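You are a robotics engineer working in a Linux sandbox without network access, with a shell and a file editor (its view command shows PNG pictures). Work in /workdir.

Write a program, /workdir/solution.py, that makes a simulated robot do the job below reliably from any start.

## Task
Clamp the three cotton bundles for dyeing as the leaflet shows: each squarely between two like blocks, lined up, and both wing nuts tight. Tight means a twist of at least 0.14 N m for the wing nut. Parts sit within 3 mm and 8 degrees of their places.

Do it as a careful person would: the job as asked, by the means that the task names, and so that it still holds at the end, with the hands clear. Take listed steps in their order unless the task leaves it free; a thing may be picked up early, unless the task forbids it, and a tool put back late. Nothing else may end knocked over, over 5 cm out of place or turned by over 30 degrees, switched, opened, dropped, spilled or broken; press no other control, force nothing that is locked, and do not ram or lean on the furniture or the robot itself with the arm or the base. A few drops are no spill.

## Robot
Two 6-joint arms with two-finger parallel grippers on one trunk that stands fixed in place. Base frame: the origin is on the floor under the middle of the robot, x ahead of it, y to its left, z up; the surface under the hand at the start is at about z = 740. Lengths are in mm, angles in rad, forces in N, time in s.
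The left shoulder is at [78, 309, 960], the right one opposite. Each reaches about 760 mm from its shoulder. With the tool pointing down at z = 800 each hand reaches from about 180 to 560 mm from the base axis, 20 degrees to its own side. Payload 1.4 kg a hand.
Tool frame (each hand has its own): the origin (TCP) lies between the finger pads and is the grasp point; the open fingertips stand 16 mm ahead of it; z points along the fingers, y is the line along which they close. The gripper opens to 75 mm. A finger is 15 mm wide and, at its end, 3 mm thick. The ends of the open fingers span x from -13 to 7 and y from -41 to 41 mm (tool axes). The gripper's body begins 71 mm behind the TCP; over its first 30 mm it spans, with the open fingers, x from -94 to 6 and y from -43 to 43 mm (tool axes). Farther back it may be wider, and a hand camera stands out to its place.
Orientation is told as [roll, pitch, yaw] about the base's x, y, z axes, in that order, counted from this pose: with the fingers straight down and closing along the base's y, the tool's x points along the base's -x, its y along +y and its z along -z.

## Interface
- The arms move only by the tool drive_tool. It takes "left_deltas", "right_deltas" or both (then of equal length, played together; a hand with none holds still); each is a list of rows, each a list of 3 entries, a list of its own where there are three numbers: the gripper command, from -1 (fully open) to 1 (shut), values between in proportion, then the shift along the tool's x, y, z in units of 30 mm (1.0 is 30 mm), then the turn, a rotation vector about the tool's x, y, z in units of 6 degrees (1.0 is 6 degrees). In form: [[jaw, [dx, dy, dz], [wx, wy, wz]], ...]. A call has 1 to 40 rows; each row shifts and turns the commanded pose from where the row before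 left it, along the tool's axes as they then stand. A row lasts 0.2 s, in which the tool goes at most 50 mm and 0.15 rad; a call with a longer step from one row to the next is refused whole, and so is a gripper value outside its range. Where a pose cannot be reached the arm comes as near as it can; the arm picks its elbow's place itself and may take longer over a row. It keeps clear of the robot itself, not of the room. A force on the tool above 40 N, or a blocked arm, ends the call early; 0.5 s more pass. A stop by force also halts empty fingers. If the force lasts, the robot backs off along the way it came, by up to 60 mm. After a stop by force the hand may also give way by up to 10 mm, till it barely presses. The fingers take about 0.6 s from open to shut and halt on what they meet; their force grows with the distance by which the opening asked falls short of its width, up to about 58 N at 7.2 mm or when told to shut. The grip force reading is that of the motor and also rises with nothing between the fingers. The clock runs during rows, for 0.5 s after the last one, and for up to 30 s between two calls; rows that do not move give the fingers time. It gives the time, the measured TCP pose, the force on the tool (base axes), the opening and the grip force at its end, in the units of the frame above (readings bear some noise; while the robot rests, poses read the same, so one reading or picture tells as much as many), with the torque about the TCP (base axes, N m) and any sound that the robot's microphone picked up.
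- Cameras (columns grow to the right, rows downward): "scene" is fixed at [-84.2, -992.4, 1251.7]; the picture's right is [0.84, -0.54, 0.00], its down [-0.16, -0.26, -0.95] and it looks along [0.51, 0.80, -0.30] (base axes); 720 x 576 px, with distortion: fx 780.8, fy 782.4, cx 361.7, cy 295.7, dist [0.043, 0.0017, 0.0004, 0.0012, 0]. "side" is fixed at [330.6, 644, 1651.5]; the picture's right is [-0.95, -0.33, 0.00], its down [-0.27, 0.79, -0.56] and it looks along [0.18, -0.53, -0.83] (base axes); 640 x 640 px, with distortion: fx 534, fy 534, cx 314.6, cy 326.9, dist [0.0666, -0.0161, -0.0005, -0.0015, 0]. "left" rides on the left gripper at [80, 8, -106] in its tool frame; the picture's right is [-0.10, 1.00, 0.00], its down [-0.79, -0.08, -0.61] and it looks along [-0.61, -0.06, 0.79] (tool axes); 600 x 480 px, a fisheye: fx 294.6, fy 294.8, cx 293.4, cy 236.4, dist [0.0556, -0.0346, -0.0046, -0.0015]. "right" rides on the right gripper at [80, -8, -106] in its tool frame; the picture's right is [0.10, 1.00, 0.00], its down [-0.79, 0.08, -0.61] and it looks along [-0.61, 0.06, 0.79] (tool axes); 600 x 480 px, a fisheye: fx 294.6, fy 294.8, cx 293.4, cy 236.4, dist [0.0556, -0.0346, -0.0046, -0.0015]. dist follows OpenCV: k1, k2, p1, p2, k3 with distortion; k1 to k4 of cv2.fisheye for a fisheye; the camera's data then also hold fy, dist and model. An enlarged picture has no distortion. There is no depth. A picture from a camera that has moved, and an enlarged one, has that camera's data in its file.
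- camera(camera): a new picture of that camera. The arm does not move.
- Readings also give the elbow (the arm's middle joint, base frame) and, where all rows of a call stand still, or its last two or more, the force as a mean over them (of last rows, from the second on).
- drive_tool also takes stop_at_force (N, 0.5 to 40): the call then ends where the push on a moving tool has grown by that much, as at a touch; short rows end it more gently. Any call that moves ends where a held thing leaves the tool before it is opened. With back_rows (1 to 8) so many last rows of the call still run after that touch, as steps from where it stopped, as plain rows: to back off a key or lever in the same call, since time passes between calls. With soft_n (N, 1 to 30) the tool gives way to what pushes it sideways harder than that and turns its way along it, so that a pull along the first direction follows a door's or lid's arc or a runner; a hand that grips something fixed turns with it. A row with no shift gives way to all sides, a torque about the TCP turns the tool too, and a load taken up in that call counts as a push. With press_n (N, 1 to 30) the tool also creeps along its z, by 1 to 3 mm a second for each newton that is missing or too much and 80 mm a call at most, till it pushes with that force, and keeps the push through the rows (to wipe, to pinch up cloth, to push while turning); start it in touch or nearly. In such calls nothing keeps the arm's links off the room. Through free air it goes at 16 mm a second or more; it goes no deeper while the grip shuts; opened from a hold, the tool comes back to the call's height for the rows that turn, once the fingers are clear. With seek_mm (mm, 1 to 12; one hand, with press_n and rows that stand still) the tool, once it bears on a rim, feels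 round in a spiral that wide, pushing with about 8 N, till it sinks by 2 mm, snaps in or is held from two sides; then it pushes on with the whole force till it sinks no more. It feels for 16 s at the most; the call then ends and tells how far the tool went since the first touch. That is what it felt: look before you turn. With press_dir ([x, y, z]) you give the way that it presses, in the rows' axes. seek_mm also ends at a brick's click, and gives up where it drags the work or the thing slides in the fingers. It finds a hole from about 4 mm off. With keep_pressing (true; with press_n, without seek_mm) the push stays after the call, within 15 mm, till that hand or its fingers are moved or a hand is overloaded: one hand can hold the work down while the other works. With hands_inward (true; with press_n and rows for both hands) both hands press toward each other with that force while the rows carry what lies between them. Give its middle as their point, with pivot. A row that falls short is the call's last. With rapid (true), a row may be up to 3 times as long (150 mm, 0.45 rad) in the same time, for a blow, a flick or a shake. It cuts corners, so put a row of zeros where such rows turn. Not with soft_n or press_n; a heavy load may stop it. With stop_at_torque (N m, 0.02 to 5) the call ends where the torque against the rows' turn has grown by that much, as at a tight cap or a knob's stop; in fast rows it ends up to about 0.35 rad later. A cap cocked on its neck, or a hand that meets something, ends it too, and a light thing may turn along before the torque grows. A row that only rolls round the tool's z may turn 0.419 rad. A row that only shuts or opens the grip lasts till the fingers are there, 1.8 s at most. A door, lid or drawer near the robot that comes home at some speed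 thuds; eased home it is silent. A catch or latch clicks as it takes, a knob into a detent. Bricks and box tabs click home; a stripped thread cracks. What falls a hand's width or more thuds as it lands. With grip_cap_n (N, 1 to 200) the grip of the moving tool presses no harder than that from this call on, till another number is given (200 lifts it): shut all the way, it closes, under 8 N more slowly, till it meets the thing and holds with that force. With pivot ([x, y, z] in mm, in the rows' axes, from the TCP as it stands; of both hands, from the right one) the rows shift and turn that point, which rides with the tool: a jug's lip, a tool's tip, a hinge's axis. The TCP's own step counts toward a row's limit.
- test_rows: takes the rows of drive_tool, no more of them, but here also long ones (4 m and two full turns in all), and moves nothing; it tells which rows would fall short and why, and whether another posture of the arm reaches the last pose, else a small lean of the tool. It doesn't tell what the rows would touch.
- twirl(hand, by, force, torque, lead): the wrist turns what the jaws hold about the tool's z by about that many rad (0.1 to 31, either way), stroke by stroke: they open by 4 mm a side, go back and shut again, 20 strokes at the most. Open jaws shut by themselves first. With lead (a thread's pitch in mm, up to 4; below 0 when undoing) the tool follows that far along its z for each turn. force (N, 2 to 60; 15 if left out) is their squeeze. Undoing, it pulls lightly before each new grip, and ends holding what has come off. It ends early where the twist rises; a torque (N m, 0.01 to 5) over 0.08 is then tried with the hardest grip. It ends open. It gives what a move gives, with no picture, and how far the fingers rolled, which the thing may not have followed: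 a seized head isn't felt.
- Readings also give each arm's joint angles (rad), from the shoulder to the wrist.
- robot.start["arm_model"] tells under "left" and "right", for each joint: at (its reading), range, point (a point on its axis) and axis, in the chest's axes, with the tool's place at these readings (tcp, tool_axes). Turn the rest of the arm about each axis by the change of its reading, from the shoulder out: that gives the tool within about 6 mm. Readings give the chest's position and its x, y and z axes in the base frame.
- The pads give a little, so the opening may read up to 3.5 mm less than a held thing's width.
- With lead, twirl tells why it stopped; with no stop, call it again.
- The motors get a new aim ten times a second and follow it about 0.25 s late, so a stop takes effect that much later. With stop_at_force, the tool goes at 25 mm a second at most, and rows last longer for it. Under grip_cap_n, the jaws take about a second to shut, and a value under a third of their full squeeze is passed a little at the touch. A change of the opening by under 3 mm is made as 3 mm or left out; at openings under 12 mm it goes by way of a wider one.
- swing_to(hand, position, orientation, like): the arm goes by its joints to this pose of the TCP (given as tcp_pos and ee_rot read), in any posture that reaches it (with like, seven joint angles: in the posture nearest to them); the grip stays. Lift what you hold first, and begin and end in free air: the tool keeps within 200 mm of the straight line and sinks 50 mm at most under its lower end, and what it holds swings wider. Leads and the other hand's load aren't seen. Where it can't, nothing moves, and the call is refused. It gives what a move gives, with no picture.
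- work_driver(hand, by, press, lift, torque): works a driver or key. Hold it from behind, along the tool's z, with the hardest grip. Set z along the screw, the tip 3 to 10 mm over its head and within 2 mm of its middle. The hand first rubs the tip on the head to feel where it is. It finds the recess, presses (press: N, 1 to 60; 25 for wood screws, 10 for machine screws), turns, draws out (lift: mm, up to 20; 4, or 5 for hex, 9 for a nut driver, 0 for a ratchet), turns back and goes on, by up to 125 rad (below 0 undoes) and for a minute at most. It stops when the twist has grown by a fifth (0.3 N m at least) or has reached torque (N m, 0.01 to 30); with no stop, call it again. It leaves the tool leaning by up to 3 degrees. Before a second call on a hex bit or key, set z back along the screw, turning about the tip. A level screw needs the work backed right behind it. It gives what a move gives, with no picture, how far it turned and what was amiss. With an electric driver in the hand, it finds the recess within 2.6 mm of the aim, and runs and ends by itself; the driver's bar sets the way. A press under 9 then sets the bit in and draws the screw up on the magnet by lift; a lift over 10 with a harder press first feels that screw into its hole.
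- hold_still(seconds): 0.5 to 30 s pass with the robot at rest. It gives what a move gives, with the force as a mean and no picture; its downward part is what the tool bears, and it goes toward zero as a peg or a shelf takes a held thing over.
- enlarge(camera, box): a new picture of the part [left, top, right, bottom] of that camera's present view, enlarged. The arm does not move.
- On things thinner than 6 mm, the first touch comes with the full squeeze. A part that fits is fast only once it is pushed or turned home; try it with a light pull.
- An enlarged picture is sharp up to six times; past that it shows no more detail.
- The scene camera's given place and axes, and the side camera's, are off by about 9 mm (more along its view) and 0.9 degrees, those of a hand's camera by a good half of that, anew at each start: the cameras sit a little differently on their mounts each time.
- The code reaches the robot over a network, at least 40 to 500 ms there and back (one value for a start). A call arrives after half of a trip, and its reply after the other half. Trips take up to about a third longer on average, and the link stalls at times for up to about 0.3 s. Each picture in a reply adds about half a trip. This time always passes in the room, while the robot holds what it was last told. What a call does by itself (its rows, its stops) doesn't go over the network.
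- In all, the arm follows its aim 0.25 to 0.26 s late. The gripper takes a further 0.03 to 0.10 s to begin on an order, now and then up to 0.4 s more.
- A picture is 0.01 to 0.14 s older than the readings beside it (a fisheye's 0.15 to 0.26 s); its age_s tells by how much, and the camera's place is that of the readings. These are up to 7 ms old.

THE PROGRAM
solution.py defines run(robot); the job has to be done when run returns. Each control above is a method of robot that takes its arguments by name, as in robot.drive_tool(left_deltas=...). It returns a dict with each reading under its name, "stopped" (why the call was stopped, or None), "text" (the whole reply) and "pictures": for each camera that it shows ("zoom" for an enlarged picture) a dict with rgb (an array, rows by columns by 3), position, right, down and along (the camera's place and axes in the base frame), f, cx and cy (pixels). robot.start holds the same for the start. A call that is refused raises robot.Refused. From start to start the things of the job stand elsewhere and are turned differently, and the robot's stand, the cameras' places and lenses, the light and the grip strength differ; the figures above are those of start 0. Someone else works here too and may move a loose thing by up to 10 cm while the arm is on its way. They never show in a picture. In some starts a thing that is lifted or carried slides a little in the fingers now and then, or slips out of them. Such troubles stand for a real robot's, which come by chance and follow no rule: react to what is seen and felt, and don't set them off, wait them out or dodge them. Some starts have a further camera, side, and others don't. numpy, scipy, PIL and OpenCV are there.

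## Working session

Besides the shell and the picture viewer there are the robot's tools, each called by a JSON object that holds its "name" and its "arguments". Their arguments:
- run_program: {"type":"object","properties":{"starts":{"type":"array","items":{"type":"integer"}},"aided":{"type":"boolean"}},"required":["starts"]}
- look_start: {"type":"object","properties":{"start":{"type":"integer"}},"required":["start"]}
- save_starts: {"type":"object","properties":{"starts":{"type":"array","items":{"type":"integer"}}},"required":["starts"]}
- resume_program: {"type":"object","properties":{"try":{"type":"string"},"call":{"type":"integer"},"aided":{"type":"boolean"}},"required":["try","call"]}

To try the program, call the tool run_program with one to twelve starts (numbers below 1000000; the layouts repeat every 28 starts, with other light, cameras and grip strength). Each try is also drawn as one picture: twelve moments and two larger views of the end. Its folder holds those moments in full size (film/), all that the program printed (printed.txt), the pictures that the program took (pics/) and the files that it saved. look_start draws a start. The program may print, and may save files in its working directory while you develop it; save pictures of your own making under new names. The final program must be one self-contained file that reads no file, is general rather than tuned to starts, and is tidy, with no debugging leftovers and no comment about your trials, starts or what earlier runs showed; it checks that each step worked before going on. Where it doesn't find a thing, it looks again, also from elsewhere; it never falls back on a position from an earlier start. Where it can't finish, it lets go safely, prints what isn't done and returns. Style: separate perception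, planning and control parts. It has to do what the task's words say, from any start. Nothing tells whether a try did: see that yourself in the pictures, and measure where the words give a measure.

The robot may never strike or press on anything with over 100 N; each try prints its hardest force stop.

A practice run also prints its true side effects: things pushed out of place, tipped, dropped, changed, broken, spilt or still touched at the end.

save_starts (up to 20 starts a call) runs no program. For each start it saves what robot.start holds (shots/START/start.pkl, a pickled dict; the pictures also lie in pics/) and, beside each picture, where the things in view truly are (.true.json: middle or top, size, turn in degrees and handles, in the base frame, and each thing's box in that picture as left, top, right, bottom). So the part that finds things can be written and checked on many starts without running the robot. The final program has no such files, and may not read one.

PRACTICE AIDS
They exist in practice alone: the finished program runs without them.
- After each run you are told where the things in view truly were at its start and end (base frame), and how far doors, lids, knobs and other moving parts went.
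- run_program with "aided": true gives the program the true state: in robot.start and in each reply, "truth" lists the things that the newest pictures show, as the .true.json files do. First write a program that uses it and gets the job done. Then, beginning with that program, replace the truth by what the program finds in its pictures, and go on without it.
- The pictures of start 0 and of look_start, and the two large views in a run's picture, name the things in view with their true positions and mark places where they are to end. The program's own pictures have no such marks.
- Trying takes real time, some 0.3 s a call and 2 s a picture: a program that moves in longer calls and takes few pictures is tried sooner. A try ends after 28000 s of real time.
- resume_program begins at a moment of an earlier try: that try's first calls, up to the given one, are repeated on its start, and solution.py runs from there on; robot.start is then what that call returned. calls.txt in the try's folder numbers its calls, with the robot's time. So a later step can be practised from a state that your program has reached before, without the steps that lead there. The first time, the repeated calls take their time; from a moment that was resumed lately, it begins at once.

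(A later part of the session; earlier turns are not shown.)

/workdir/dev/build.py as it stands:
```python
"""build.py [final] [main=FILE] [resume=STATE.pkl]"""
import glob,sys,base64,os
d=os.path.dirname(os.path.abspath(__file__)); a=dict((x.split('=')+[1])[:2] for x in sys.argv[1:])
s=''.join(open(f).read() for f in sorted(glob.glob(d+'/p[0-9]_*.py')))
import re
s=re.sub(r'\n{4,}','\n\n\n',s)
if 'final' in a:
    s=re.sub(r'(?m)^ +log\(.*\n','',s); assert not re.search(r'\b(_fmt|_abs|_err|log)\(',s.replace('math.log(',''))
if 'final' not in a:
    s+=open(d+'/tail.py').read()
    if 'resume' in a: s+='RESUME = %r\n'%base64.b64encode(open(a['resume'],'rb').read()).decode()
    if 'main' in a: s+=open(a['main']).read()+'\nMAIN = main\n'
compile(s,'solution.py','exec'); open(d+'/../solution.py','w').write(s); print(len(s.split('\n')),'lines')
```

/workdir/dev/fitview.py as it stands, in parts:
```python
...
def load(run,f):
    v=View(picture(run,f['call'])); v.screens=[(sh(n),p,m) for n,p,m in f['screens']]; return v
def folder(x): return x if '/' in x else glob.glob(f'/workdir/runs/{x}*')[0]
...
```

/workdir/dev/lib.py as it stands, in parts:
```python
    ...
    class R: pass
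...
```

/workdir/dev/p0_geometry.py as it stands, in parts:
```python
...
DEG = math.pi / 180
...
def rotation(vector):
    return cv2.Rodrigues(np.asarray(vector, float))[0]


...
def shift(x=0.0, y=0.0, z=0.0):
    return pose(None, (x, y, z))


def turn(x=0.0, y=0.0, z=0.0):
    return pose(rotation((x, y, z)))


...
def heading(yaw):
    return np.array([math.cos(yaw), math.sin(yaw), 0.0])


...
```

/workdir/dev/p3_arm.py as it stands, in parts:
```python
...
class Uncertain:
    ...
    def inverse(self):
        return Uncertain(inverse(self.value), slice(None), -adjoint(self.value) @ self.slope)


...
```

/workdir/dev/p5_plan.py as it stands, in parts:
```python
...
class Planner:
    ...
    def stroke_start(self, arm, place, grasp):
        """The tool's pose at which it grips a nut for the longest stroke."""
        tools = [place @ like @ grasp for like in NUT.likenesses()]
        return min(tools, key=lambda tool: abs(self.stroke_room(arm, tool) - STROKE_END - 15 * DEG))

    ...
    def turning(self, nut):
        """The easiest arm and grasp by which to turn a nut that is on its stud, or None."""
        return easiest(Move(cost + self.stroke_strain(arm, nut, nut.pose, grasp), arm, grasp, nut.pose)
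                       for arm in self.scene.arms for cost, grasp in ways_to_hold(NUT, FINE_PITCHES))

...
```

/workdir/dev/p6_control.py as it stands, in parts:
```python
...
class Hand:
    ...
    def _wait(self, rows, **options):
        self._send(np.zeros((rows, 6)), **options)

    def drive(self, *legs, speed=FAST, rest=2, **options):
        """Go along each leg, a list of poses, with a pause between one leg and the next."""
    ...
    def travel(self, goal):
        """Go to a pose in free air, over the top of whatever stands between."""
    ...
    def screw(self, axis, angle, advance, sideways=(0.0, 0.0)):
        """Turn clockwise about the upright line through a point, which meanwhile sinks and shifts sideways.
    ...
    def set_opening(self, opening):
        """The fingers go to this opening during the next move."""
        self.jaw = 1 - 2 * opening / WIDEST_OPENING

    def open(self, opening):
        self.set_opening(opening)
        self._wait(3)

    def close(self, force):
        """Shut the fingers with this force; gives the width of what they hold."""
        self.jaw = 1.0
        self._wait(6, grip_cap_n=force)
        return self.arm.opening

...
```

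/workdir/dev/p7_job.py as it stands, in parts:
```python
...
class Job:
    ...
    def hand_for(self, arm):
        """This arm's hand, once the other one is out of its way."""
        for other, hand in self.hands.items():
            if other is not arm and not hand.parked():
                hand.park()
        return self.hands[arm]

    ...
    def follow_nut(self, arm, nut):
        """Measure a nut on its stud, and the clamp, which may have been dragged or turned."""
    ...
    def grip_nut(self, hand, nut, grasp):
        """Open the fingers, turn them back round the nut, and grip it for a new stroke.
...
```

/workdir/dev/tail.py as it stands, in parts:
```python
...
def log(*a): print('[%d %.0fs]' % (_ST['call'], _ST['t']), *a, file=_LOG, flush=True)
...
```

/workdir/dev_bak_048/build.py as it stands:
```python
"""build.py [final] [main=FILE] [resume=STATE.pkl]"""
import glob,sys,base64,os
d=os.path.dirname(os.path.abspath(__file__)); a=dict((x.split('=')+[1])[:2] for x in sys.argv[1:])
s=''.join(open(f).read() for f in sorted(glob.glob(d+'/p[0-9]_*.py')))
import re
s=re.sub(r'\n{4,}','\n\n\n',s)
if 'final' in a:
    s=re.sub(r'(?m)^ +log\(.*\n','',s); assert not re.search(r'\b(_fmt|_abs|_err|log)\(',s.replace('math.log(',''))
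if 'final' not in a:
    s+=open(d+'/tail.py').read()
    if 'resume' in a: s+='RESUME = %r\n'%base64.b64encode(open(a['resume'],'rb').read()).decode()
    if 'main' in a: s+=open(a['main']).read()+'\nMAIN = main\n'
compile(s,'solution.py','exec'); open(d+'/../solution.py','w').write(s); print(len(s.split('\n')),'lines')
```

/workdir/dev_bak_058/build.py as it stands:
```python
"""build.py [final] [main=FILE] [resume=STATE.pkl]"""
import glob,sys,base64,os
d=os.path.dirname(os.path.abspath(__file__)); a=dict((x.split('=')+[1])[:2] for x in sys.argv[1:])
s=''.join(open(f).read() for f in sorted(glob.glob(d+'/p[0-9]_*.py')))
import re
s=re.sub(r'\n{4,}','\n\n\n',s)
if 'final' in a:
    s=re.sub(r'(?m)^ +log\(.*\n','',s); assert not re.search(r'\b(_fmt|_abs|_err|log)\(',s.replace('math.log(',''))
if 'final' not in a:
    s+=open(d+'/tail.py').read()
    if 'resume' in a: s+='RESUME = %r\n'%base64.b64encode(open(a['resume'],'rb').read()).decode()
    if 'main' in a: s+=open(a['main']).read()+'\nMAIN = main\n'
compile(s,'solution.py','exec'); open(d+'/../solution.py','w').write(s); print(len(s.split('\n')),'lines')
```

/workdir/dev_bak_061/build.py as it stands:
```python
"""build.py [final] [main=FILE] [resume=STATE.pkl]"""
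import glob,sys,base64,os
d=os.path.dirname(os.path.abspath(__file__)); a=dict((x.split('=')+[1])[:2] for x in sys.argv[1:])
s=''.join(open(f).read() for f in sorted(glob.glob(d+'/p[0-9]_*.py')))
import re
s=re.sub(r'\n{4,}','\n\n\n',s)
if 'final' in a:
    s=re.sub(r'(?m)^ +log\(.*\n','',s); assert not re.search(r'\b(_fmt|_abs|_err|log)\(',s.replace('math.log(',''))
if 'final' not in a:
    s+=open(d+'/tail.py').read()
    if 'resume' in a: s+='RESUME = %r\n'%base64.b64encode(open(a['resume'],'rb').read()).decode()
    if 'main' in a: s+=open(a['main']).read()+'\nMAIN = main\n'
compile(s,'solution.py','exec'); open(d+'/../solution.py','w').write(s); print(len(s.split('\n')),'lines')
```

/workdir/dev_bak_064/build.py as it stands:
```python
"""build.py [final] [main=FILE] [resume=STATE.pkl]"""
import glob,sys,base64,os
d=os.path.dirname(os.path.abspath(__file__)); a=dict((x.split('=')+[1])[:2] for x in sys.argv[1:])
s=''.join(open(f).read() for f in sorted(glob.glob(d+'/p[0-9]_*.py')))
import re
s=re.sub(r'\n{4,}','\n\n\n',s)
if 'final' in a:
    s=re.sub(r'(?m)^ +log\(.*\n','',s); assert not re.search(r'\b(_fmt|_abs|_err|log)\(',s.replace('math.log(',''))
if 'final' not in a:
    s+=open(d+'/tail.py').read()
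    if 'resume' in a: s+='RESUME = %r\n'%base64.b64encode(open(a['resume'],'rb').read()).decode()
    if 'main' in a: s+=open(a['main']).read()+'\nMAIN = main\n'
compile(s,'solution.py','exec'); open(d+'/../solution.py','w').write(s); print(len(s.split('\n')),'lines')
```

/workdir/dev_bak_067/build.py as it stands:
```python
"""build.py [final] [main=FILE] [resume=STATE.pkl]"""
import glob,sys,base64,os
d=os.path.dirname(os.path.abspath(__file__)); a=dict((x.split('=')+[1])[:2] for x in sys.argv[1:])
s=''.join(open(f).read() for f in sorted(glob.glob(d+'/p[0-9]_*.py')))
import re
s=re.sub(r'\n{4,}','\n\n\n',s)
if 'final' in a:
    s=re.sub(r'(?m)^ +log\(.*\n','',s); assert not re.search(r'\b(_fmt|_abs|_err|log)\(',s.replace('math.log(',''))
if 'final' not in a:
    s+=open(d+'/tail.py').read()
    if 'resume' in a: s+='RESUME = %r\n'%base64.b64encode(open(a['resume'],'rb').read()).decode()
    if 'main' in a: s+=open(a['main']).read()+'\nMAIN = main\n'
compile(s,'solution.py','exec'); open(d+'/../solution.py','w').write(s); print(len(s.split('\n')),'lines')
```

```bash
cd /workdir/dev && cat > t_trace.py <<'E'
"""t_trace.py RUN [from to]: true offsets of the stacks at each gripping call of the tightening"""
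from fitview import *
run=folder(sys.argv[1]); TR=pickle.load(open(run+'/trace.pkl','rb'))
lo,hi=(int(sys.argv[2]),int(sys.argv[3])) if sys.argv[3:] else (0,9999)
cen=lambda t:np.array(t['centre'],float)-6.25*('triangle' in t['name'])*heading((t['yaw']+90)*DEG)
rows=[]
for c,name,r,pics,k in TR:
    if not lo<=c<=hi or name!='drive_tool': continue
    T=r.get('truth') or []; T=T['things'] if isinstance(T,dict) else T
    g=lambda n:[t for t in T if n in t['name'].split()]
    if not g('base'): continue
    b=g('base')[0]; R=rotation((0,0,-b['yaw']*DEG))
    h=min(('left','right'),key=lambda h:r[h+'_tcp_pos'][2]); w=r[h+'_grip_width']
    off=[]
    for n in ('round','square','triangle'):
        ts=sorted(g(n),key=lambda t:t['centre'][2]); off+=list((R@(cen(ts[-1])-cen(ts[0])))[:2]) if len(ts)==2 else [np.nan]*2
    rows.append((c,r['time'],w,b,R@r[h+'_force'],R@r[h+'_wrist_torque'],np.array(off),k,[t['centre'][2] for t in g('nut')],g('bar')[0] if g('bar') else None))
for i,(c,t,w,b,F,Tq,off,k,nz,bar) in enumerate(rows):
    if w>40: continue
    sm=np.nanmean([x[6] for x in rows[max(0,i-4):i+5]],0)
    print(c,'%.0f'%t,'grip ' if 'grip_cap_n' in k else 'STROKE' if k else 'step ',[int(x) for x in b['centre']],int(b['yaw']),'tilt',b['tilt'],'F',F.round(0),'T',Tq.round(2),'off',sm.round(1),[int(x) for x in nz])
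E
export OMP_NUM_THREADS=1 OPENBLAS_NUM_THREADS=1; python t_trace.py 073_start290 470 790 | cut -c1-170
```

```text
471 886 step  [443, 306, 784] 129 tilt 0 F [-0.  0.  0.] T [0.01 0.02 0.03] off [ 0.6  0.8 -2.  -0.9 -2.2  0.5] [750, 868]
474 890 step  [443, 306, 784] 129 tilt 0 F [-1. -1.  0.] T [-0.   -0.04 -0.02] off [ 0.6  0.8 -2.  -0.9 -2.2  0.5] [750, 850]
477 893 step  [443, 306, 784] 129 tilt 0 F [-2. -1.  0.] T [ 0.01 -0.01  0.01] off [ 0.5  0.7 -1.9 -0.8 -2.1  0.6] [750, 848]
480 897 step  [443, 306, 784] 129 tilt 0 F [-2. -1.  0.] T [0.01 0.   0.03] off [ 0.5  0.6 -1.9 -0.7 -2.   0.7] [750, 849]
483 901 step  [443, 306, 784] 129 tilt 0 F [-2. -0.  0.] T [-0.    0.01 -0.01] off [ 0.4  0.5 -1.8 -0.7 -2.   0.7] [750, 849]
486 905 step  [443, 306, 784] 129 tilt 0 F [ 0. -0.  1.] T [-0.    0.01  0.03] off [ 0.3  0.4 -1.8 -0.6 -1.9  0.8] [750, 837]
487 908 STROKE [443, 306, 784] 129 tilt 0 F [ 2.  1. -2.] T [0.02 0.1  0.  ] off [ 0.3  0.3 -1.7 -0.5 -1.8  0.9] [750, 832]
488 911 STROKE [443, 306, 784] 129 tilt 0 F [-0. -1.  2.] T [0.24 0.04 0.05] off [ 0.2  0.3 -1.6 -0.4 -1.8  1. ] [750, 832]
489 914 STROKE [443, 306, 784] 129 tilt 0 F [1. 1. 0.] T [ 0.15 -0.13  0.01] off [ 0.1  0.2 -1.5 -0.3 -1.7  1.1] [750, 832]
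498 930 grip  [443, 306, 784] 129 tilt 0 F [ 2. -0.  2.] T [ 0.01  0.04 -0.02] off [ 0.   0.  -1.4 -0.1 -1.6  1.3] [750, 832]
499 932 step  [443, 306, 784] 129 tilt 0 F [-2. -0. -1.] T [ 0.02  0.04 -0.02] off [ 0.1  0.1 -1.4 -0.1 -1.6  1.2] [793, 832]
502 943 step  [443, 306, 784] 129 tilt 0 F [0. 0. 0.] T [ 0.05 -0.04 -0.02] off [ 0.1  0.2 -1.4 -0.1 -1.7  1.1] [868, 832]
505 947 step  [443, 306, 784] 129 tilt 0 F [ 1. -1.  0.] T [ 0.05 -0.    0.04] off [ 0.2  0.3 -1.4 -0.1 -1.8  1. ] [849, 832]
508 951 step  [443, 306, 784] 129 tilt 0 F [-0. -0.  1.] T [ 0.04  0.   -0.01] off [ 0.3  0.3 -1.4 -0.1 -1.8  0.9] [836, 832]
509 954 STROKE [443, 306, 784] 129 tilt 0 F [-1. -1. -1.] T [ 0.02 -0.    0.  ] off [ 0.3  0.4 -1.4 -0.1 -1.9  0.8] [834, 832]
510 958 STROKE [443, 306, 784] 129 tilt 0 F [0. 1. 5.] T [0.06 0.01 0.02] off [ 0.4  0.5 -1.4 -0.1 -2.   0.7] [832, 832]
511 962 STROKE [443, 306, 784] 129 tilt 0 F [0. 0. 5.] T [ 0.32 -0.12  0.04] off [ 0.5  0.6 -1.4 -0.1 -2.   0.7] [832, 832]
524 986 grip  [443, 306, 784] 129 tilt 0 F [ 2.  2. -0.] T [-0.04  0.02  0.01] off [ 0.3  1.1 -1.4 -0.1 -2.   0.9] [832, 832]
525 993 STROKE [441, 304, 784] 129 tilt 1 F [0. 0. 0.] T [ 0.1  -0.23  0.  ] off [ 0.2  1.  -1.4 -0.1 -1.9  1. ] [832, 832]
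531 1008 grip  [442, 304, 784] 129 tilt 0 F [ 2.  2. -0.] T [-0.12  0.17 -0.04] off [-0.1  1.2 -1.4 -0.2 -1.7  1.4] [832, 831]
532 1016 STROKE [441, 304, 784] 129 tilt 1 F [2. 2. 1.] T [ 0.27 -0.27  0.  ] off [-0.2  1.2 -1.4 -0.2 -1.7  1.4] [832, 831]
538 1031 grip  [441, 304, 784] 128 tilt 0 F [1. 2. 1.] T [-0.16  0.11  0.02] off [-0.4  1.1 -1.4 -0.2 -1.8  1.4] [832, 831]
539 1039 STROKE [441, 304, 784] 128 tilt 1 F [-0.  0. -0.] T [ 0.19 -0.11  0.06] off [-0.4  1.1 -1.4 -0.2 -1.7  1.4] [832, 831]
545 1054 grip  [441, 304, 784] 128 tilt 0 F [-2. -1.  2.] T [ 0.08 -0.08  0.02] off [-0.4  0.9 -1.4 -0.2 -1.6  1.3] [832, 830]
546 1061 STROKE [441, 304, 784] 128 tilt 0 F [ 1.  2. -0.] T [ 0.17 -0.08  0.01] off [-0.5  0.8 -1.4 -0.2 -1.6  1.3] [832, 830]
547 1063 step  [441, 304, 784] 128 tilt 0 F [2. 2. 1.] T [ 0.15 -0.04  0.05] off [-0.4  0.9 -1.4 -0.2 -1.6  1.3] [832, 830]
553 1078 grip  [441, 304, 784] 128 tilt 0 F [-4. -2. -0.] T [ 0.13 -0.28 -0.01] off [-0.4  1.1 -1.4 -0.2 -2.2  1.3] [832, 830]
554 1085 STROKE [440, 303, 784] 128 tilt 1 F [-0.  0.  0.] T [ 0.15 -0.28  0.01] off [-0.4  1.1 -1.4 -0.2 -2.3  1.3] [832, 830]
560 1100 grip  [441, 304, 784] 128 tilt 0 F [-1.  0.  0.] T [ 0.01 -0.04  0.02] off [-0.1  1.3 -1.4 -0.2 -2.8  1.2] [832, 829]
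561 1107 STROKE [440, 303, 784] 128 tilt 0 F [ 0.  3. -1.] T [ 0.15 -0.22  0.01] off [-0.1  1.3 -1.4 -0.2 -2.8  1.2] [832, 829]
567 1122 grip  [440, 304, 784] 128 tilt 0 F [0. 1. 0.] T [-0.05  0.02  0.  ] off [ 0.3  1.1 -1.4 -0.2 -2.6  1.6] [832, 829]
568 1131 STROKE [440, 303, 784] 128 tilt 0 F [1. 2. 0.] T [ 0.14 -0.17  0.03] off [ 0.3  1.1 -1.4 -0.2 -2.6  1.6] [832, 828]
574 1146 grip  [440, 303, 784] 128 tilt 0 F [0. 1. 1.] T [-0.03 -0.02 -0.02] off [ 0.3  1.1 -1.4 -0.  -2.   1.6] [832, 828]
575 1154 STROKE [440, 303, 784] 128 tilt 1 F [1. 1. 1.] T [ 0.21 -0.28  0.04] off [ 0.2  1.1 -1.4 -0.  -1.9  1.5] [832, 828]
581 1168 grip  [440, 303, 784] 128 tilt 0 F [ 1.  3. -1.] T [-0.04  0.01  0.05] off [-0.2  1.4 -1.4  0.1 -1.9  1. ] [832, 828]
582 1176 STROKE [440, 303, 784] 128 tilt 1 F [1. 2. 0.] T [ 0.13 -0.24  0.03] off [-0.2  1.4 -1.3 -0.1 -1.9  0.9] [832, 828]
583 1178 step  [441, 303, 784] 128 tilt 0 F [3. 2. 1.] T [ 0.07 -0.01  0.  ] off [-0.2  1.3 -1.3  0.  -1.9  0.9] [832, 827]
589 1192 grip  [440, 303, 784] 128 tilt 0 F [ 2.  2. -0.] T [0.   0.05 0.02] off [-0.2  1.2 -1.4 -0.  -1.9  0.8] [832, 827]
590 1194 step  [440, 303, 784] 128 tilt 0 F [-1. -0.  1.] T [-0.17  0.19  0.05] off [-0.2  1.2 -1.4  0.1 -1.8  0.9] [832, 827]
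591 1196 step  [441, 303, 784] 128 tilt 0 F [-0.  0.  2.] T [-0.18  0.33  0.03] off [-0.2  1.2 -1.4  0.1 -1.8  1. ] [832, 828]
592 1198 step  [440, 303, 784] 128 tilt 0 F [-2. -1.  2.] T [ 0.04 -0.02  0.03] off [-0.2  1.2 -1.4  0.1 -1.7  1.1] [832, 827]
593 1200 step  [441, 303, 784] 128 tilt 0 F [0. 0. 0.] T [0.06 0.36 0.  ] off [-0.2  1.2 -1.4  0.1 -1.7  1.2] [832, 827]
594 1202 step  [441, 303, 784] 128 tilt 0 F [0. 1. 1.] T [0.08 0.07 0.05] off [-0.2  1.2 -1.4 -0.  -1.9  1.2] [832, 827]
595 1204 step  [441, 303, 784] 128 tilt 0 F [3. 2. 1.] T [ 0.12  0.25 -0.02] off [-0.2  1.2 -1.4  0.1 -2.1  1.2] [832, 827]
596 1206 step  [441, 303, 784] 128 tilt 0 F [1. 1. 2.] T [0.19 0.23 0.04] off [-0.2  1.3 -1.4  0.1 -2.1  1.4] [832, 827]
597 1207 step  [442, 303, 784] 128 tilt 0 F [-1. -1.  4.] T [0.3  0.06 0.05] off [-0.2  1.3 -1.4  0.1 -2.2  1.4] [832, 827]
598 1209 step  [442, 303, 784] 128 tilt 0 F [4. 2. 1.] T [0.25 0.17 0.03] off [-0.2  1.3 -1.3  0.  -2.3  1.5] [832, 827]
599 1211 step  [442, 303, 784] 128 tilt 0 F [2. 2. 1.] T [0.34 0.1  0.02] off [-0.2  1.3 -1.3 -0.1 -2.4  1.6] [832, 827]
600 1213 step  [442, 303, 784] 128 tilt 0 F [3. 2. 1.] T [ 0.29  0.04 -0.01] off [-0.2  1.3 -1.3 -0.1 -2.5  1.7] [832, 827]
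601 1215 step  [442, 303, 784] 128 tilt 0 F [-1. -1.  5.] T [ 0.42 -0.14  0.01] off [-0.2  1.3 -1.3 -0.1 -2.6  1.8] [832, 827]
602 1217 step  [442, 303, 784] 128 tilt 0 F [4. 3. 1.] T [ 0.31 -0.1   0.04] off [-0.2  1.3 -1.3 -0.1 -2.5  1.7] [832, 827]
603 1218 step  [442, 303, 784] 128 tilt 0 F [2. 1. 3.] T [ 0.37 -0.27  0.  ] off [-0.2  1.4 -1.3 -0.1 -2.3  1.7] [832, 827]
604 1220 step  [443, 303, 784] 128 tilt 0 F [-2. -2.  6.] T [ 0.43 -0.4   0.04] off [-0.2  1.4 -1.4 -0.2 -2.2  1.8] [832, 827]
610 1236 grip  [443, 303, 784] 128 tilt 0 F [-3. -2.  1.] T [ 0.15 -0.2  -0.04] off [-0.2  1.3 -1.4 -0.2 -2.1  1.7] [832, 827]
611 1238 step  [443, 303, 784] 128 tilt 0 F [-3. -1.  1.] T [-0.03  0.04  0.01] off [-0.2  1.3 -1.3 -0.1 -2.   1.6] [832, 827]
612 1240 step  [443, 303, 784] 128 tilt 0 F [-1.  0.  1.] T [-0.11  0.24  0.1 ] off [-0.2  1.3 -1.3  0.  -1.9  1.5] [832, 827]
613 1241 step  [443, 303, 784] 128 tilt 0 F [3. 3. 0.] T [-0.05  0.39  0.04] off [-0.2  1.3 -1.2  0.1 -2.   1.4] [832, 827]
614 1243 step  [443, 302, 784] 128 tilt 0 F [3. 3. 0.] T [0.01 0.4  0.01] off [-0.2  1.3 -1.2  0.1 -2.   1.4] [832, 827]
615 1245 step  [443, 302, 784] 128 tilt 0 F [ 3.  2. -1.] T [0.05 0.31 0.03] off [-0.2  1.3 -1.2  0.1 -1.9  1.3] [832, 827]
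616 1247 step  [443, 302, 784] 128 tilt 0 F [3. 2. 1.] T [0.17 0.35 0.04] off [-0.2  1.3 -1.2  0.1 -1.9  1.2] [832, 827]
617 1249 step  [443, 302, 784] 128 tilt 0 F [2. 1. 2.] T [0.22 0.18 0.01] off [-0.2  1.4 -1.2  0.1 -1.8  1.2] [832, 827]
618 1251 step  [443, 302, 784] 128 tilt 0 F [1. 0. 3.] T [ 0.18  0.11 -0.03] off [-0.1  1.3 -1.2  0.1 -1.8  1.2] [832, 827]
619 1253 step  [443, 302, 784] 128 tilt 0 F [-1. -1.  2.] T [0.29 0.09 0.03] off [ 0.1  1.4 -1.2  0.1 -1.8  1.2] [832, 827]
620 1254 step  [443, 302, 784] 128 tilt 0 F [4. 3. 1.] T [0.3  0.08 0.04] off [ 0.2  1.3 -1.4  0.1 -1.9  1.2] [832, 827]
621 1256 step  [444, 302, 784] 128 tilt 0 F [3. 2. 1.] T [0.31 0.05 0.02] off [ 0.2  1.3 -1.5  0.1 -1.9  1.3] [832, 826]
622 1258 step  [444, 302, 784] 128 tilt 0 F [2. 1. 2.] T [ 0.37 -0.01  0.01] off [ 0.2  1.3 -1.6  0.1 -2.   1.4] [832, 827]
623 1260 step  [444, 302, 784] 128 tilt 0 F [ 1. -0.  3.] T [ 0.4  -0.16  0.03] off [ 0.2  1.3 -1.6  0.1 -1.9  1.5] [832, 827]
624 1262 step  [443, 302, 784] 128 tilt 0 F [3. 2. 2.] T [ 0.35 -0.16  0.02] off [ 0.2  1.3 -1.6  0.1 -1.9  1.5] [832, 827]
625 1264 step  [443, 302, 784] 128 tilt 1 F [-2. -2.  4.] T [ 0.4  -0.41  0.13] off [ 0.2  1.3 -1.6  0.1 -1.9  1.5] [832, 827]
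627 1267 step  [443, 302, 784] 128 tilt 1 F [-2. -1.  5.] T [ 0.43 -0.41  0.15] off [ 0.2  1.2 -1.6  0.1 -1.9  1.5] [832, 827]
634 1283 grip  [444, 302, 784] 128 tilt 0 F [ 0. -0.  0.] T [ 0.01  0.02 -0.03] off [ 0.3  1.1 -1.4 -0.  -1.7  1.4] [832, 826]
635 1285 step  [444, 302, 784] 128 tilt 0 F [3. 3. 1.] T [-0.06  0.16  0.15] off [ 0.3  1.1 -1.4 -0.2 -1.7  1.2] [832, 826]
637 1288 step  [444, 302, 784] 128 tilt 0 F [-1. -1.  2.] T [-0.08  0.1   0.17] off [ 0.3  1.1 -1.4 -0.2 -1.9  1.2] [832, 826]
639 1291 step  [444, 302, 784] 128 tilt 0 F [-0.  1. -0.] T [-0.08  0.13  0.22] off [ 0.3  1.1 -1.4 -0.2 -1.9  1.2] [832, 826]
641 1294 step  [444, 302, 784] 128 tilt 0 F [-2.  0.  3.] T [-0.15  0.12  0.21] off [ 0.4  1.1 -1.4 -0.2 -1.9  1.2] [832, 826]
643 1297 step  [446, 304, 784] 127 tilt 0 F [2. 2. 0.] T [-0.14  0.25  0.14] off [ 0.4  1.1 -1.4 -0.2 -1.9  1.2] [832, 827]
645 1300 step  [446, 304, 784] 127 tilt 0 F [-2.  0.  2.] T [-0.16  0.19  0.23] off [ 0.4  1.1 -1.4 -0.2 -1.9  1.2] [832, 826]
647 1303 step  [448, 306, 784] 126 tilt 0 F [3. 3. 0.] T [-0.07  0.36  0.14] off [ 0.4  1.1 -1.4 -0.2 -1.9  1.1] [832, 826]
649 1306 step  [448, 306, 784] 126 tilt 0 F [2. 2. 1.] T [ 0.07 -0.06  0.45] off [ 0.4  1.1 -1.4 -0.2 -1.9  1.1] [832, 826]
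661 1327 grip  [449, 306, 784] 126 tilt 0 F [1. 1. 0.] T [0.02 0.03 0.01] off [ 0.6  0.8 -1.4 -0.2 -1.6  1.2] [832, 826]
662 1335 STROKE [447, 304, 784] 127 tilt 0 F [0. 1. 1.] T [ 0.04 -0.06  0.01] off [ 0.6  0.8 -1.4 -0.2 -1.6  1.2] [832, 826]
668 1350 grip  [446, 304, 784] 127 tilt 0 F [-0. -1.  0.] T [-0.01 -0.01 -0.05] off [ 0.2  1.1 -1.4 -0.2 -2.   1.5] [831, 826]
669 1358 STROKE [447, 305, 784] 127 tilt 0 F [ 1. -0.  1.] T [ 0.12 -0.01 -0.03] off [ 0.2  1.1 -1.3 -0.1 -2.   1.5] [831, 826]
675 1373 grip  [447, 305, 784] 127 tilt 0 F [ 0.  1. -0.] T [-0.04  0.    0.03] off [-0.2  1.4 -1.7  0.1 -2.1  1.6] [831, 826]
676 1381 STROKE [447, 305, 784] 126 tilt 0 F [ 0. -0.  1.] T [ 0.22 -0.02  0.05] off [-0.2  1.4 -1.8  0.2 -2.   1.5] [831, 826]
682 1396 grip  [447, 305, 784] 127 tilt 0 F [-0. -0.  1.] T [-0.   -0.04 -0.02] off [ 0.1  1.1 -1.8  0.1 -1.7  1.3] [830, 826]
683 1404 STROKE [447, 305, 784] 127 tilt 0 F [-0. -1.  3.] T [ 0.26 -0.12 -0.02] off [ 0.2  1.1 -1.8  0.1 -1.7  1.3] [830, 826]
689 1419 grip  [447, 305, 784] 127 tilt 0 F [-0. -1.  2.] T [-0.01 -0.03  0.  ] off [ 0.2  1.1 -1.2  0.1 -2.   1.5] [830, 826]
690 1427 STROKE [447, 304, 784] 126 tilt 1 F [ 0.  0. -0.] T [ 0.14 -0.09  0.04] off [ 0.1  1.1 -1.1  0.1 -2.1  1.6] [830, 827]
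691 1428 step  [448, 305, 784] 126 tilt 0 F [2. 0. 0.] T [0.09 0.01 0.05] off [ 0.1  1.2 -1.1  0.1 -2.2  1.7] [830, 826]
697 1443 grip  [448, 305, 784] 126 tilt 0 F [-0. -1.  4.] T [ 0.01 -0.02  0.01] off [-0.   1.7 -0.9  0.4 -2.4  1.9] [829, 826]
698 1451 STROKE [448, 304, 784] 126 tilt 0 F [-0.  0.  2.] T [ 0.21 -0.1   0.04] off [ 0.   1.8 -0.9  0.4 -2.4  1.9] [829, 827]
704 1466 grip  [448, 304, 784] 126 tilt 0 F [ 0. -2.  1.] T [ 0.01 -0.01  0.  ] off [ 0.   1.8 -1.2  0.2 -2.1  1.8] [829, 826]
705 1474 STROKE [447, 304, 784] 126 tilt 1 F [-1.  1.  3.] T [ 0.2  -0.11  0.02] off [ 0.   1.8 -1.3  0.3 -2.1  1.6] [829, 827]
711 1489 grip  [447, 304, 784] 126 tilt 0 F [ 0. -0. -0.] T [ 0.05 -0.05 -0.02] off [-0.2  1.4 -1.3  0.3 -1.9  1.4] [828, 826]
712 1497 STROKE [448, 304, 784] 126 tilt 0 F [ 0. -1.  2.] T [ 0.24 -0.13 -0.01] off [-0.2  1.4 -1.2  0.3 -1.8  1.3] [828, 826]
713 1499 step  [448, 304, 784] 126 tilt 0 F [1. 1. 0.] T [0.15 0.04 0.06] off [-0.2  1.5 -1.1  0.4 -1.9  1.4] [828, 826]
719 1514 grip  [448, 304, 784] 126 tilt 0 F [ 1.  0. -1.] T [-0.1   0.05 -0.04] off [ 0.1  1.8 -0.8  0.6 -1.9  1.9] [828, 826]
720 1521 STROKE [448, 303, 784] 126 tilt 1 F [-1.  1.  1.] T [ 0.14 -0.01  0.04] off [ 0.2  1.9 -0.8  0.6 -1.8  2. ] [828, 827]
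726 1536 grip  [448, 304, 784] 126 tilt 0 F [-1. -0.  0.] T [ 0.08 -0.03 -0.04] off [ 0.3  2.1 -0.9  0.4 -2.   2.4] [827, 826]
727 1538 step  [448, 304, 784] 126 tilt 0 F [-1. -1. -1.] T [ 0.05 -0.02  0.05] off [ 0.2  2.  -1.1  0.4 -1.9  2.2] [827, 826]
728 1540 step  [448, 304, 784] 126 tilt 0 F [1. 1. 0.] T [-0.13  0.16  0.01] off [ 0.2  2.  -1.3  0.4 -1.9  2.1] [827, 826]
729 1542 step  [448, 304, 784] 126 tilt 0 F [-0. -1.  1.] T [-0.14  0.21  0.03] off [ 0.2  2.  -1.3  0.3 -1.9  1.9] [828, 826]
730 1543 step  [449, 304, 784] 126 tilt 0 F [ 1. -1.  1.] T [-0.13  0.25  0.04] off [ 0.2  2.  -1.4  0.2 -1.9  1.8] [827, 826]
731 1545 step  [449, 304, 784] 126 tilt 0 F [ 1. -2.  1.] T [-0.    0.2   0.04] off [ 0.2  2.  -1.4  0.1 -1.8  1.6] [827, 826]
732 1547 step  [449, 304, 784] 126 tilt 0 F [ 2. -1.  1.] T [0.04 0.31 0.07] off [ 0.2  1.9 -1.4  0.1 -1.9  1.5] [827, 826]
733 1549 step  [449, 304, 784] 126 tilt 0 F [ 3. -3.  2.] T [0.15 0.4  0.03] off [ 0.   1.9 -1.4  0.1 -2.   1.4] [827, 826]
734 1551 step  [449, 304, 784] 126 tilt 0 F [ 1. -0.  4.] T [0.12 0.18 0.02] off [-0.1  1.9 -1.4  0.2 -2.   1.4] [827, 826]
735 1553 step  [449, 304, 784] 126 tilt 0 F [ 3. -1.  2.] T [0.21 0.27 0.02] off [-0.2  2.  -1.4  0.3 -2.   1.4] [827, 826]
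736 1555 step  [449, 304, 784] 126 tilt 1 F [ 1. -1.  2.] T [0.23 0.22 0.04] off [-0.2  2.2 -1.3  0.4 -2.   1.6] [828, 827]
737 1557 step  [449, 303, 784] 126 tilt 1 F [ 0. -2.  2.] T [0.17 0.1  0.03] off [-0.3  2.3 -1.3  0.5 -2.   1.7] [827, 827]
738 1558 step  [449, 303, 784] 126 tilt 1 F [0. 0. 3.] T [0.19 0.09 0.03] off [-0.3  2.2 -1.2  0.6 -2.1  1.8] [827, 827]
739 1560 step  [449, 303, 784] 126 tilt 1 F [2. 0. 1.] T [0.16 0.1  0.05] off [-0.4  2.1 -1.1  0.7 -2.2  1.9] [827, 827]
740 1562 step  [449, 303, 784] 126 tilt 1 F [0. 1. 1.] T [ 0.16 -0.    0.03] off [-0.5  2.  -1.1  0.8 -2.3  1.9] [828, 827]
741 1564 step  [449, 303, 784] 126 tilt 1 F [1. 1. 0.] T [ 0.04 -0.06  0.04] off [-0.5  2.  -1.1  0.8 -2.3  1.9] [828, 827]
747 1579 grip  [449, 303, 784] 126 tilt 0 F [-1. -0.  1.] T [ 0.04 -0.   -0.01] off [-0.2  1.6 -1.   0.6 -2.4  1.9] [827, 826]
748 1581 step  [449, 304, 784] 126 tilt 0 F [0. 0. 4.] T [-0.2   0.11  0.02] off [-0.1  1.6 -0.9  0.4 -2.3  1.8] [827, 826]
749 1583 step  [449, 304, 784] 126 tilt 0 F [-0. -1.  1.] T [-0.04  0.04  0.05] off [-0.   1.7 -1.   0.3 -2.1  1.8] [827, 826]
750 1584 step  [449, 304, 784] 126 tilt 0 F [ 0. -1.  2.] T [0.04 0.02 0.01] off [ 0.   1.8 -1.1  0.2 -2.   1.9] [827, 826]
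751 1586 step  [449, 304, 784] 126 tilt 0 F [-0.  1.  1.] T [-0.1   0.24  0.07] off [ 0.1  1.8 -1.1  0.1 -1.9  1.8] [827, 826]
752 1588 step  [450, 304, 784] 126 tilt 0 F [1. 1. 3.] T [-0.04  0.14  0.03] off [ 0.2  1.9 -1.2  0.  -1.8  1.9] [827, 826]
753 1590 step  [450, 304, 784] 126 tilt 0 F [ 1. -2.  1.] T [0.06 0.3  0.04] off [ 0.1  2.1 -1.3 -0.  -1.8  2. ] [827, 826]
754 1592 step  [450, 304, 784] 126 tilt 0 F [ 2. -1.  3.] T [0.12 0.44 0.02] off [ 0.2  2.3 -1.4  0.  -1.7  2.1] [827, 826]
755 1594 step  [450, 304, 784] 126 tilt 0 F [2. 0. 3.] T [0.08 0.39 0.05] off [ 0.3  2.5 -1.4  0.1 -1.7  2.2] [827, 826]
756 1596 step  [450, 304, 784] 126 tilt 0 F [ 1. -1.  4.] T [0.3  0.41 0.03] off [ 0.3  2.5 -1.5  0.2 -1.7  2.2] [827, 826]
757 1598 step  [450, 304, 784] 126 tilt 0 F [2. 0. 5.] T [0.27 0.29 0.06] off [ 0.3  2.5 -1.5  0.4 -1.8  2.2] [827, 826]
758 1600 step  [449, 303, 784] 126 tilt 1 F [ 1. -2.  3.] T [0.25 0.17 0.03] off [ 0.3  2.5 -1.5  0.6 -2.   2.3] [827, 827]
759 1601 step  [449, 303, 784] 126 tilt 1 F [-1. -2.  4.] T [0.25 0.09 0.04] off [ 0.2  2.6 -1.5  0.6 -2.   2.3] [827, 827]
760 1603 step  [449, 303, 784] 126 tilt 1 F [-1. -1.  2.] T [0.27 0.   0.05] off [ 0.1  2.6 -1.4  0.7 -1.9  2.4] [827, 827]
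761 1605 step  [449, 303, 784] 126 tilt 1 F [-1.  1.  2.] T [ 0.21 -0.08  0.05] off [ 0.   2.7 -1.3  0.8 -1.8  2.3] [827, 827]
762 1607 step  [449, 303, 785] 126 tilt 1 F [-0.  1.  2.] T [ 0.16 -0.08  0.04] off [ 0.   2.7 -1.3  0.9 -1.7  2.2] [827, 827]
768 1622 grip  [449, 303, 784] 126 tilt 0 F [-0. -1.  1.] T [-0.15  0.03  0.02] off [-0.4  2.7 -0.9  0.7 -1.3  1.9] [826, 826]
769 1624 step  [449, 303, 784] 126 tilt 0 F [-0.  1.  0.] T [-0.15  0.01  0.03] off [-0.4  2.8 -0.8  0.6 -1.2  1.7] [826, 826]
770 1626 step  [449, 303, 784] 126 tilt 0 F [1. 1. 0.] T [-0.07  0.07  0.03] off [-0.4  2.8 -0.9  0.5 -1.4  1.7] [826, 826]
771 1627 step  [449, 303, 784] 126 tilt 0 F [-0.  1.  1.] T [-0.11  0.21  0.01] off [-0.4  2.7 -1.   0.5 -1.5  1.7] [826, 826]
772 1629 step  [449, 303, 784] 126 tilt 0 F [0. 1. 2.] T [-0.15  0.16  0.06] off [-0.3  2.7 -1.1  0.5 -1.7  1.6] [826, 826]
773 1631 step  [449, 303, 784] 126 tilt 0 F [ 1. -0.  5.] T [0.02 0.12 0.11] off [-0.2  2.6 -1.2  0.6 -1.9  1.6] [826, 826]
774 1633 step  [449, 304, 784] 126 tilt 0 F [1. 2. 4.] T [-0.05  0.16  0.25] off [-0.1  2.5 -1.4  0.6 -2.   1.6] [826, 826]
776 1636 step  [450, 304, 784] 125 tilt 0 F [0. 2. 1.] T [0.02 0.13 0.23] off [-0.   2.5 -1.5  0.5 -2.2  1.6] [826, 826]
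778 1639 step  [451, 304, 784] 125 tilt 0 F [-1.  1. -0.] T [0.01 0.05 0.24] off [ 0.1  2.4 -1.7  0.5 -2.3  1.6] [826, 826]
780 1642 step  [451, 304, 784] 125 tilt 0 F [-0. -1.  4.] T [ 0.04 -0.03  0.39] off [ 0.2  2.3 -1.8  0.5 -2.4  1.7] [826, 826]
```

```bash
cd /workdir/dev && export OMP_NUM_THREADS=1 OPENBLAS_NUM_THREADS=1 && cat m_nuts.py; cat > m_tilt.py <<'E'
def main(job):
    px = job.scene.robot
    slot = job.slots[-1]; nut = slot.part; move = job.planner.turning(nut); hand = job.hand_for(move.arm)
    hand.set_opening(48)
    hand.travel(shift(z=30) @ job.planner.stroke_start(hand.arm, nut.pose, move.grasp))
    job.follow_nut(hand.arm, nut)
    job.grip_nut(hand, nut, move.grasp)
    start, B = hand.arm.pose, job.base.pose
    def tilted(a):
        e = B @ shift(y=36 * np.sign(a))
        return e @ turn(x=-a * DEG) @ inverse(e) @ start
    log('PHASE hold +2.5')
    hand.drive([tilted(2.5)])
    for _ in range(6):
        px.hold_still(seconds=20); hand._wait(1)
    hand.drive([start]); hand._wait(1); hand._wait(1)
    log('PHASE rock -2.5')
    for _ in range(8):
        hand.drive(*[[tilted(-2.5)], [tilted(-2.5)], [start], [start]] * 5)
    hand._wait(1); hand._wait(1)
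    log('PHASE hold 0')
    for _ in range(4):
        px.hold_still(seconds=20); hand._wait(1)
    hand.open(48)
E
python build.py main=m_tilt.py resume=../runs/073_start290/state_0653.pkl
```

```text
def main(job):
    for slot in job.slots[-2:]:
        if slot.part is None: job.persist(slot.label,job.fill,slot)
    for slot in job.slots[-2:]: job.persist(slot.label,job.tighten,slot)
2542 lines
```

{"name": "resume_program", "arguments": {"try": "073_start290", "call": 653, "aided": true}}

```text
start 290: the program ran to its end; ended at 1635 s after 52 calls; force stops 0; side effects: none; picture: runs/074_start290/film.png
truly, at the start (base frame, mm): dye clamp base middle [456.0, 288.0, 784.0], turned 136.0 degrees; round resist block middle [439.0, 466.0, 748.0], turned 171.0 degrees; round resist block middle [632.0, 566.0, 748.0], turned -55.0 degrees; folded cotton bundle middle [513.0, 8.0, 750.0], turned -91.0 degrees; square resist block middle [434.0, 554.0, 748.0], turned -80.0 degrees; square resist block middle [566.0, 652.0, 748.0], turned -119.0 degrees; folded cotton bundle middle [601.0, -49.0, 750.0], turned -118.0 degrees; triangle resist block middle [522.0, 540.0, 748.0], turned -85.0 degrees; triangle resist block middle [547.0, 462.0, 748.0], turned -94.0 degrees; folded cotton bundle middle [420.0, -217.0, 750.0], turned 93.0 degrees; clamp bar middle [662.0, 233.0, 746.0], turned -91.0 degrees; wing nut middle [384.0, 70.0, 750.0], turned 154.0 degrees; wing nut middle [420.0, -79.0, 750.0], turned -73.0 degrees
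truly, at the end (base frame, mm): dye clamp base middle [447.0, 306.0, 784.0], turned 126.0 degrees; round resist block middle [491.0, 244.0, 760.0], turned 28.0 degrees; round resist block middle [490.0, 243.0, 796.0], turned -73.0 degrees; folded cotton bundle middle [491.0, 244.0, 778.0], turned -144.0 degrees; square resist block middle [447.0, 305.0, 760.0], turned -54.0 degrees; square resist block middle [447.0, 304.0, 796.0], turned -144.0 degrees; folded cotton bundle middle [401.0, 366.0, 778.0], turned -144.0 degrees; triangle resist block middle [411.0, 367.0, 760.0], turned -114.0 degrees; triangle resist block middle [411.0, 364.0, 796.0], turned -114.0 degrees; folded cotton bundle middle [447.0, 305.0, 778.0], turned 127.0 degrees; clamp bar middle [446.0, 305.0, 810.0], turned -54.0 degrees; wing nut middle [371.0, 411.0, 832.0], turned -163.0 degrees; wing nut middle [523.0, 200.0, 826.0], turned -31.0 degrees; centre medallion middle [455.0, -615.0, 744.0], turned -90.0 degrees; red fabric petal middle [401.0, -715.0, 746.0], turned -88.0 degrees; blue fabric petal middle [506.0, -716.0, 746.0], turned -79.0 degrees
ro(-0 1|-0) sq(-1 1|0) tr(-0 0|-0) bu(-0 1|0) bu(-1 1|1) bu(-0 2|0) ro(-0 2|0) sq(-2 1|0) tr(-3 2|-0) ba(-0 1|0) nu(-0 1|826) nu(-0 -0|832)
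calls 705 sim 1634.7 cpu 3 missing []
```

```bash
cd /workdir/dev && export OMP_NUM_THREADS=1 OPENBLAS_NUM_THREADS=1; grep PHASE ../runs/074_start290/log.txt; sed -i 's/rows\[max(0,i-4):i+5\]/rows[max(0,i-W):i+W+1]/; s/^rows=\[\]/rows=[]; W=int(os.environ.get("W",4))/' t_trace.py; W=0 python t_trace.py 074_start290 | cut -c1-170
```

```text
[661 1327s] PHASE hold +2.5
[677 1464s] PHASE rock -2.5
[695 1545s] PHASE hold 0
661 1327 grip  [448, 306, 784] 126 tilt 0 F [-1. -0. -1.] T [ 0.03 -0.02  0.01] off [ 0.6  0.8 -1.4 -0.2 -1.6  1.2] [832, 826]
662 1329 step  [447, 305, 785] 126 tilt 2 F [ 0. -2.  3.] T [ 0.23 -0.12  0.02] off [ 0.4  2.2 -1.6  1.2 -2.4  1.8] [833, 827]
664 1350 step  [447, 305, 785] 126 tilt 2 F [-0. -1.  0.] T [ 0.21 -0.05  0.01] off [-0.4  2.8 -1.6  1.2 -1.8  2.6] [833, 827]
666 1372 step  [447, 305, 785] 126 tilt 2 F [ 1. -1.  1.] T [ 0.16 -0.07 -0.02] off [-0.4  2.8 -1.6  1.2 -2.6  3.2] [833, 827]
668 1394 step  [446, 305, 785] 126 tilt 2 F [0. 0. 0.] T [ 0.16 -0.05  0.02] off [-0.4  2.8 -1.   2.  -2.5  1.9] [833, 827]
670 1416 step  [446, 305, 785] 126 tilt 2 F [-0. -1.  1.] T [ 0.13 -0.08  0.  ] off [-0.4  2.8 -1.6  1.2 -1.9  2.7] [833, 827]
672 1438 step  [446, 305, 785] 126 tilt 1 F [-0.  0. -0.] T [ 0.13 -0.06 -0.01] off [ 0.4  2.2 -1.6  1.2 -1.9  2.7] [833, 827]
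674 1460 step  [446, 305, 785] 126 tilt 1 F [-0. -0. -1.] T [ 0.18 -0.07  0.  ] off [ 0.4  2.2 -0.8  0.6 -1.9  2.7] [833, 827]
675 1461 step  [447, 306, 784] 126 tilt 1 F [ 1.  2. -0.] T [-0.12  0.1  -0.01] off [-0.8  0.6 -1.4 -0.2 -1.7  1.3] [832, 827]
676 1462 step  [447, 306, 784] 126 tilt 1 F [0. 2. 1.] T [-0.13  0.04 -0.03] off [-0.8  0.6 -1.4 -0.2 -2.3  0.5] [832, 827]
677 1464 step  [447, 306, 784] 126 tilt 1 F [1. 3. 1.] T [-0.13  0.01  0.  ] off [-0.2  1.4 -1.4 -0.2 -3.1  1. ] [832, 827]
678 1472 step  [447, 306, 784] 126 tilt 0 F [0. 0. 3.] T [-0.16 -0.02  0.01] off [-0.2  1.4 -1.4 -0.2 -2.4  1.8] [832, 826]
679 1473 step  [447, 306, 784] 126 tilt 0 F [0. 0. 2.] T [-0.15  0.07  0.01] off [-0.2  1.4 -1.4 -0.2 -2.4  1.8] [832, 826]
680 1482 step  [449, 307, 784] 125 tilt 0 F [ 1. -1.  2.] T [-0.1  -0.02 -0.01] off [-0.2  1.4 -2.2  0.3 -2.5  1.8] [832, 826]
681 1483 step  [449, 307, 784] 125 tilt 0 F [ 0. -0.  1.] T [-0.03 -0.    0.02] off [-0.2  1.4 -2.2  0.3 -2.5  1.8] [832, 826]
682 1492 step  [449, 307, 784] 125 tilt 0 F [ 1. -2.  3.] T [ 0.23 -0.02  0.04] off [-0.2  1.4 -1.4 -0.2 -1.7  1.2] [832, 826]
683 1493 step  [449, 307, 784] 125 tilt 0 F [ 0. -2.  3.] T [ 0.22 -0.07 -0.01] off [-0.2  1.4 -1.4 -0.2 -1.7  1.2] [832, 826]
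684 1502 step  [449, 307, 784] 125 tilt 0 F [ 1. -2.  6.] T [ 0.31 -0.17  0.  ] off [-0.2  1.4 -1.4 -0.2 -1.7  1.2] [832, 826]
685 1503 step  [449, 307, 784] 125 tilt 0 F [-0. -1.  5.] T [ 0.3  -0.13  0.01] off [-0.2  1.4 -1.4 -0.2 -1.7  1.2] [832, 826]
686 1512 step  [449, 307, 784] 125 tilt 0 F [ 1. -2.  1.] T [ 0.18 -0.02  0.  ] off [-0.2  1.4 -1.4 -0.2 -1.7  1.2] [832, 826]
687 1513 step  [449, 307, 784] 125 tilt 0 F [ 1. -2.  2.] T [ 0.2  -0.03  0.03] off [-0.2  1.4 -1.4 -0.2 -1.7  1.2] [832, 826]
688 1522 step  [449, 307, 784] 125 tilt 0 F [ 0. -3.  3.] T [ 0.25 -0.1   0.04] off [ 0.6  0.8 -1.4 -0.2 -1.7  1.2] [832, 826]
689 1523 step  [449, 307, 784] 125 tilt 0 F [ 0. -2.  3.] T [ 0.18 -0.1   0.03] off [ 0.6  0.8 -1.4 -0.2 -1.7  1.2] [832, 826]
690 1532 step  [448, 306, 784] 126 tilt 0 F [ 0. -3.  4.] T [ 0.26 -0.12  0.01] off [-0.2  1.4 -0.8  0.6 -2.4  1.8] [832, 826]
691 1533 step  [448, 306, 784] 126 tilt 0 F [ 1. -3.  4.] T [ 0.27 -0.09  0.  ] off [-0.2  1.4 -0.8  0.6 -2.4  1.8] [832, 826]
692 1542 step  [448, 306, 784] 126 tilt 1 F [-0. -2.  5.] T [ 0.3  -0.17  0.01] off [-0.2  1.4 -1.6  1.2 -2.4  1.8] [832, 827]
693 1543 step  [448, 306, 784] 126 tilt 1 F [ 0. -2.  5.] T [ 0.3  -0.1   0.03] off [-0.2  1.4 -1.6  1.2 -2.4  1.8] [832, 827]
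694 1544 step  [448, 306, 784] 126 tilt 1 F [ 0. -3.  5.] T [ 0.31 -0.13  0.01] off [ 0.4  2.2 -1.6  1.2 -2.4  1.8] [832, 827]
695 1545 step  [448, 306, 784] 126 tilt 1 F [-0. -3.  6.] T [ 0.3  -0.1   0.02] off [ 0.4  2.2 -1.6  1.2 -2.4  1.8] [832, 827]
697 1567 step  [448, 306, 784] 126 tilt 0 F [ 1. -0.  3.] T [ 0.23 -0.07  0.05] off [ 0.4  2.2 -2.2  0.4 -1.8  2.6] [832, 827]
699 1589 step  [447, 306, 784] 126 tilt 0 F [ 0. -1.  2.] T [ 0.21 -0.05  0.02] off [ 0.4  2.2 -1.4 -0.2 -1.6  1.2] [832, 826]
701 1611 step  [447, 306, 784] 126 tilt 0 F [0. 1. 3.] T [ 0.24 -0.05  0.02] off [-0.2  1.4 -0.8  0.6 -1.6  1.2] [832, 826]
703 1633 step  [447, 306, 784] 126 tilt 0 F [-0. -0.  2.] T [ 0.1  -0.01  0.02] off [-0.2  1.4 -0.8  0.6 -2.4  1.8] [832, 826]
```

```bash
cd /workdir/dev && export OMP_NUM_THREADS=1 OPENBLAS_NUM_THREADS=1 && cat > m_tilt.py <<'E'
def offs():
    T = _ST['truth']; T = T['things'] if isinstance(T, dict) else T
    g = lambda n: [t for t in T if n in t['name'].split()]
    cen = lambda t: np.array(t['centre'], float) - 6.25 * ('triangle' in t['name']) * heading((t['yaw'] + 90) * DEG)
    b = g('base')[0]; R = rotation((0, 0, -b['yaw'] * DEG)); off = []
    for n in ('round', 'square', 'triangle'):
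        ts = sorted(g(n), key=lambda t: t['centre'][2]); off += list((R @ (cen(ts[-1]) - cen(ts[0])))[:2])
    return 'OFF %s bar %s base %s %s tilt %s' % (np.array(off), (R @ (cen(g('bar')[0]) - cen(b)))[:2], b['centre'], b['yaw'], b['tilt'])
def main(job):
    px = job.scene.robot
    slot = job.slots[-1]; nut = slot.part; move = job.planner.turning(nut); hand = job.hand_for(move.arm)
    hand.set_opening(48)
    hand.travel(shift(z=30) @ job.planner.stroke_start(hand.arm, nut.pose, move.grasp))
    job.follow_nut(hand.arm, nut)
    job.grip_nut(hand, nut, move.grasp)
    start, B = hand.arm.pose, job.base.pose
    def tilted(a):
        e = B @ shift(y=36 * np.sign(a))
        return e @ turn(x=-a * DEG) @ inverse(e) @ start
    log('PHASE tilt + release')
    for _ in range(14):
        hand.drive([tilted(2.0)]); log('  held', offs()); hand.open(48); hand.drive([start]); log('  free', offs()); hand.close(200)
    log('PHASE turning')
    axis = nut.position
    for _ in range(10):
        hand.screw(axis, 170 * DEG, 0.5); log('  held', offs()); hand.screw(axis, -170 * DEG, -0.5); log('  free', offs())
    hand.open(48); log('  free', offs())
E
python build.py main=m_tilt.py resume=../runs/073_start290/state_0653.pkl
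```

```text
2545 lines
```

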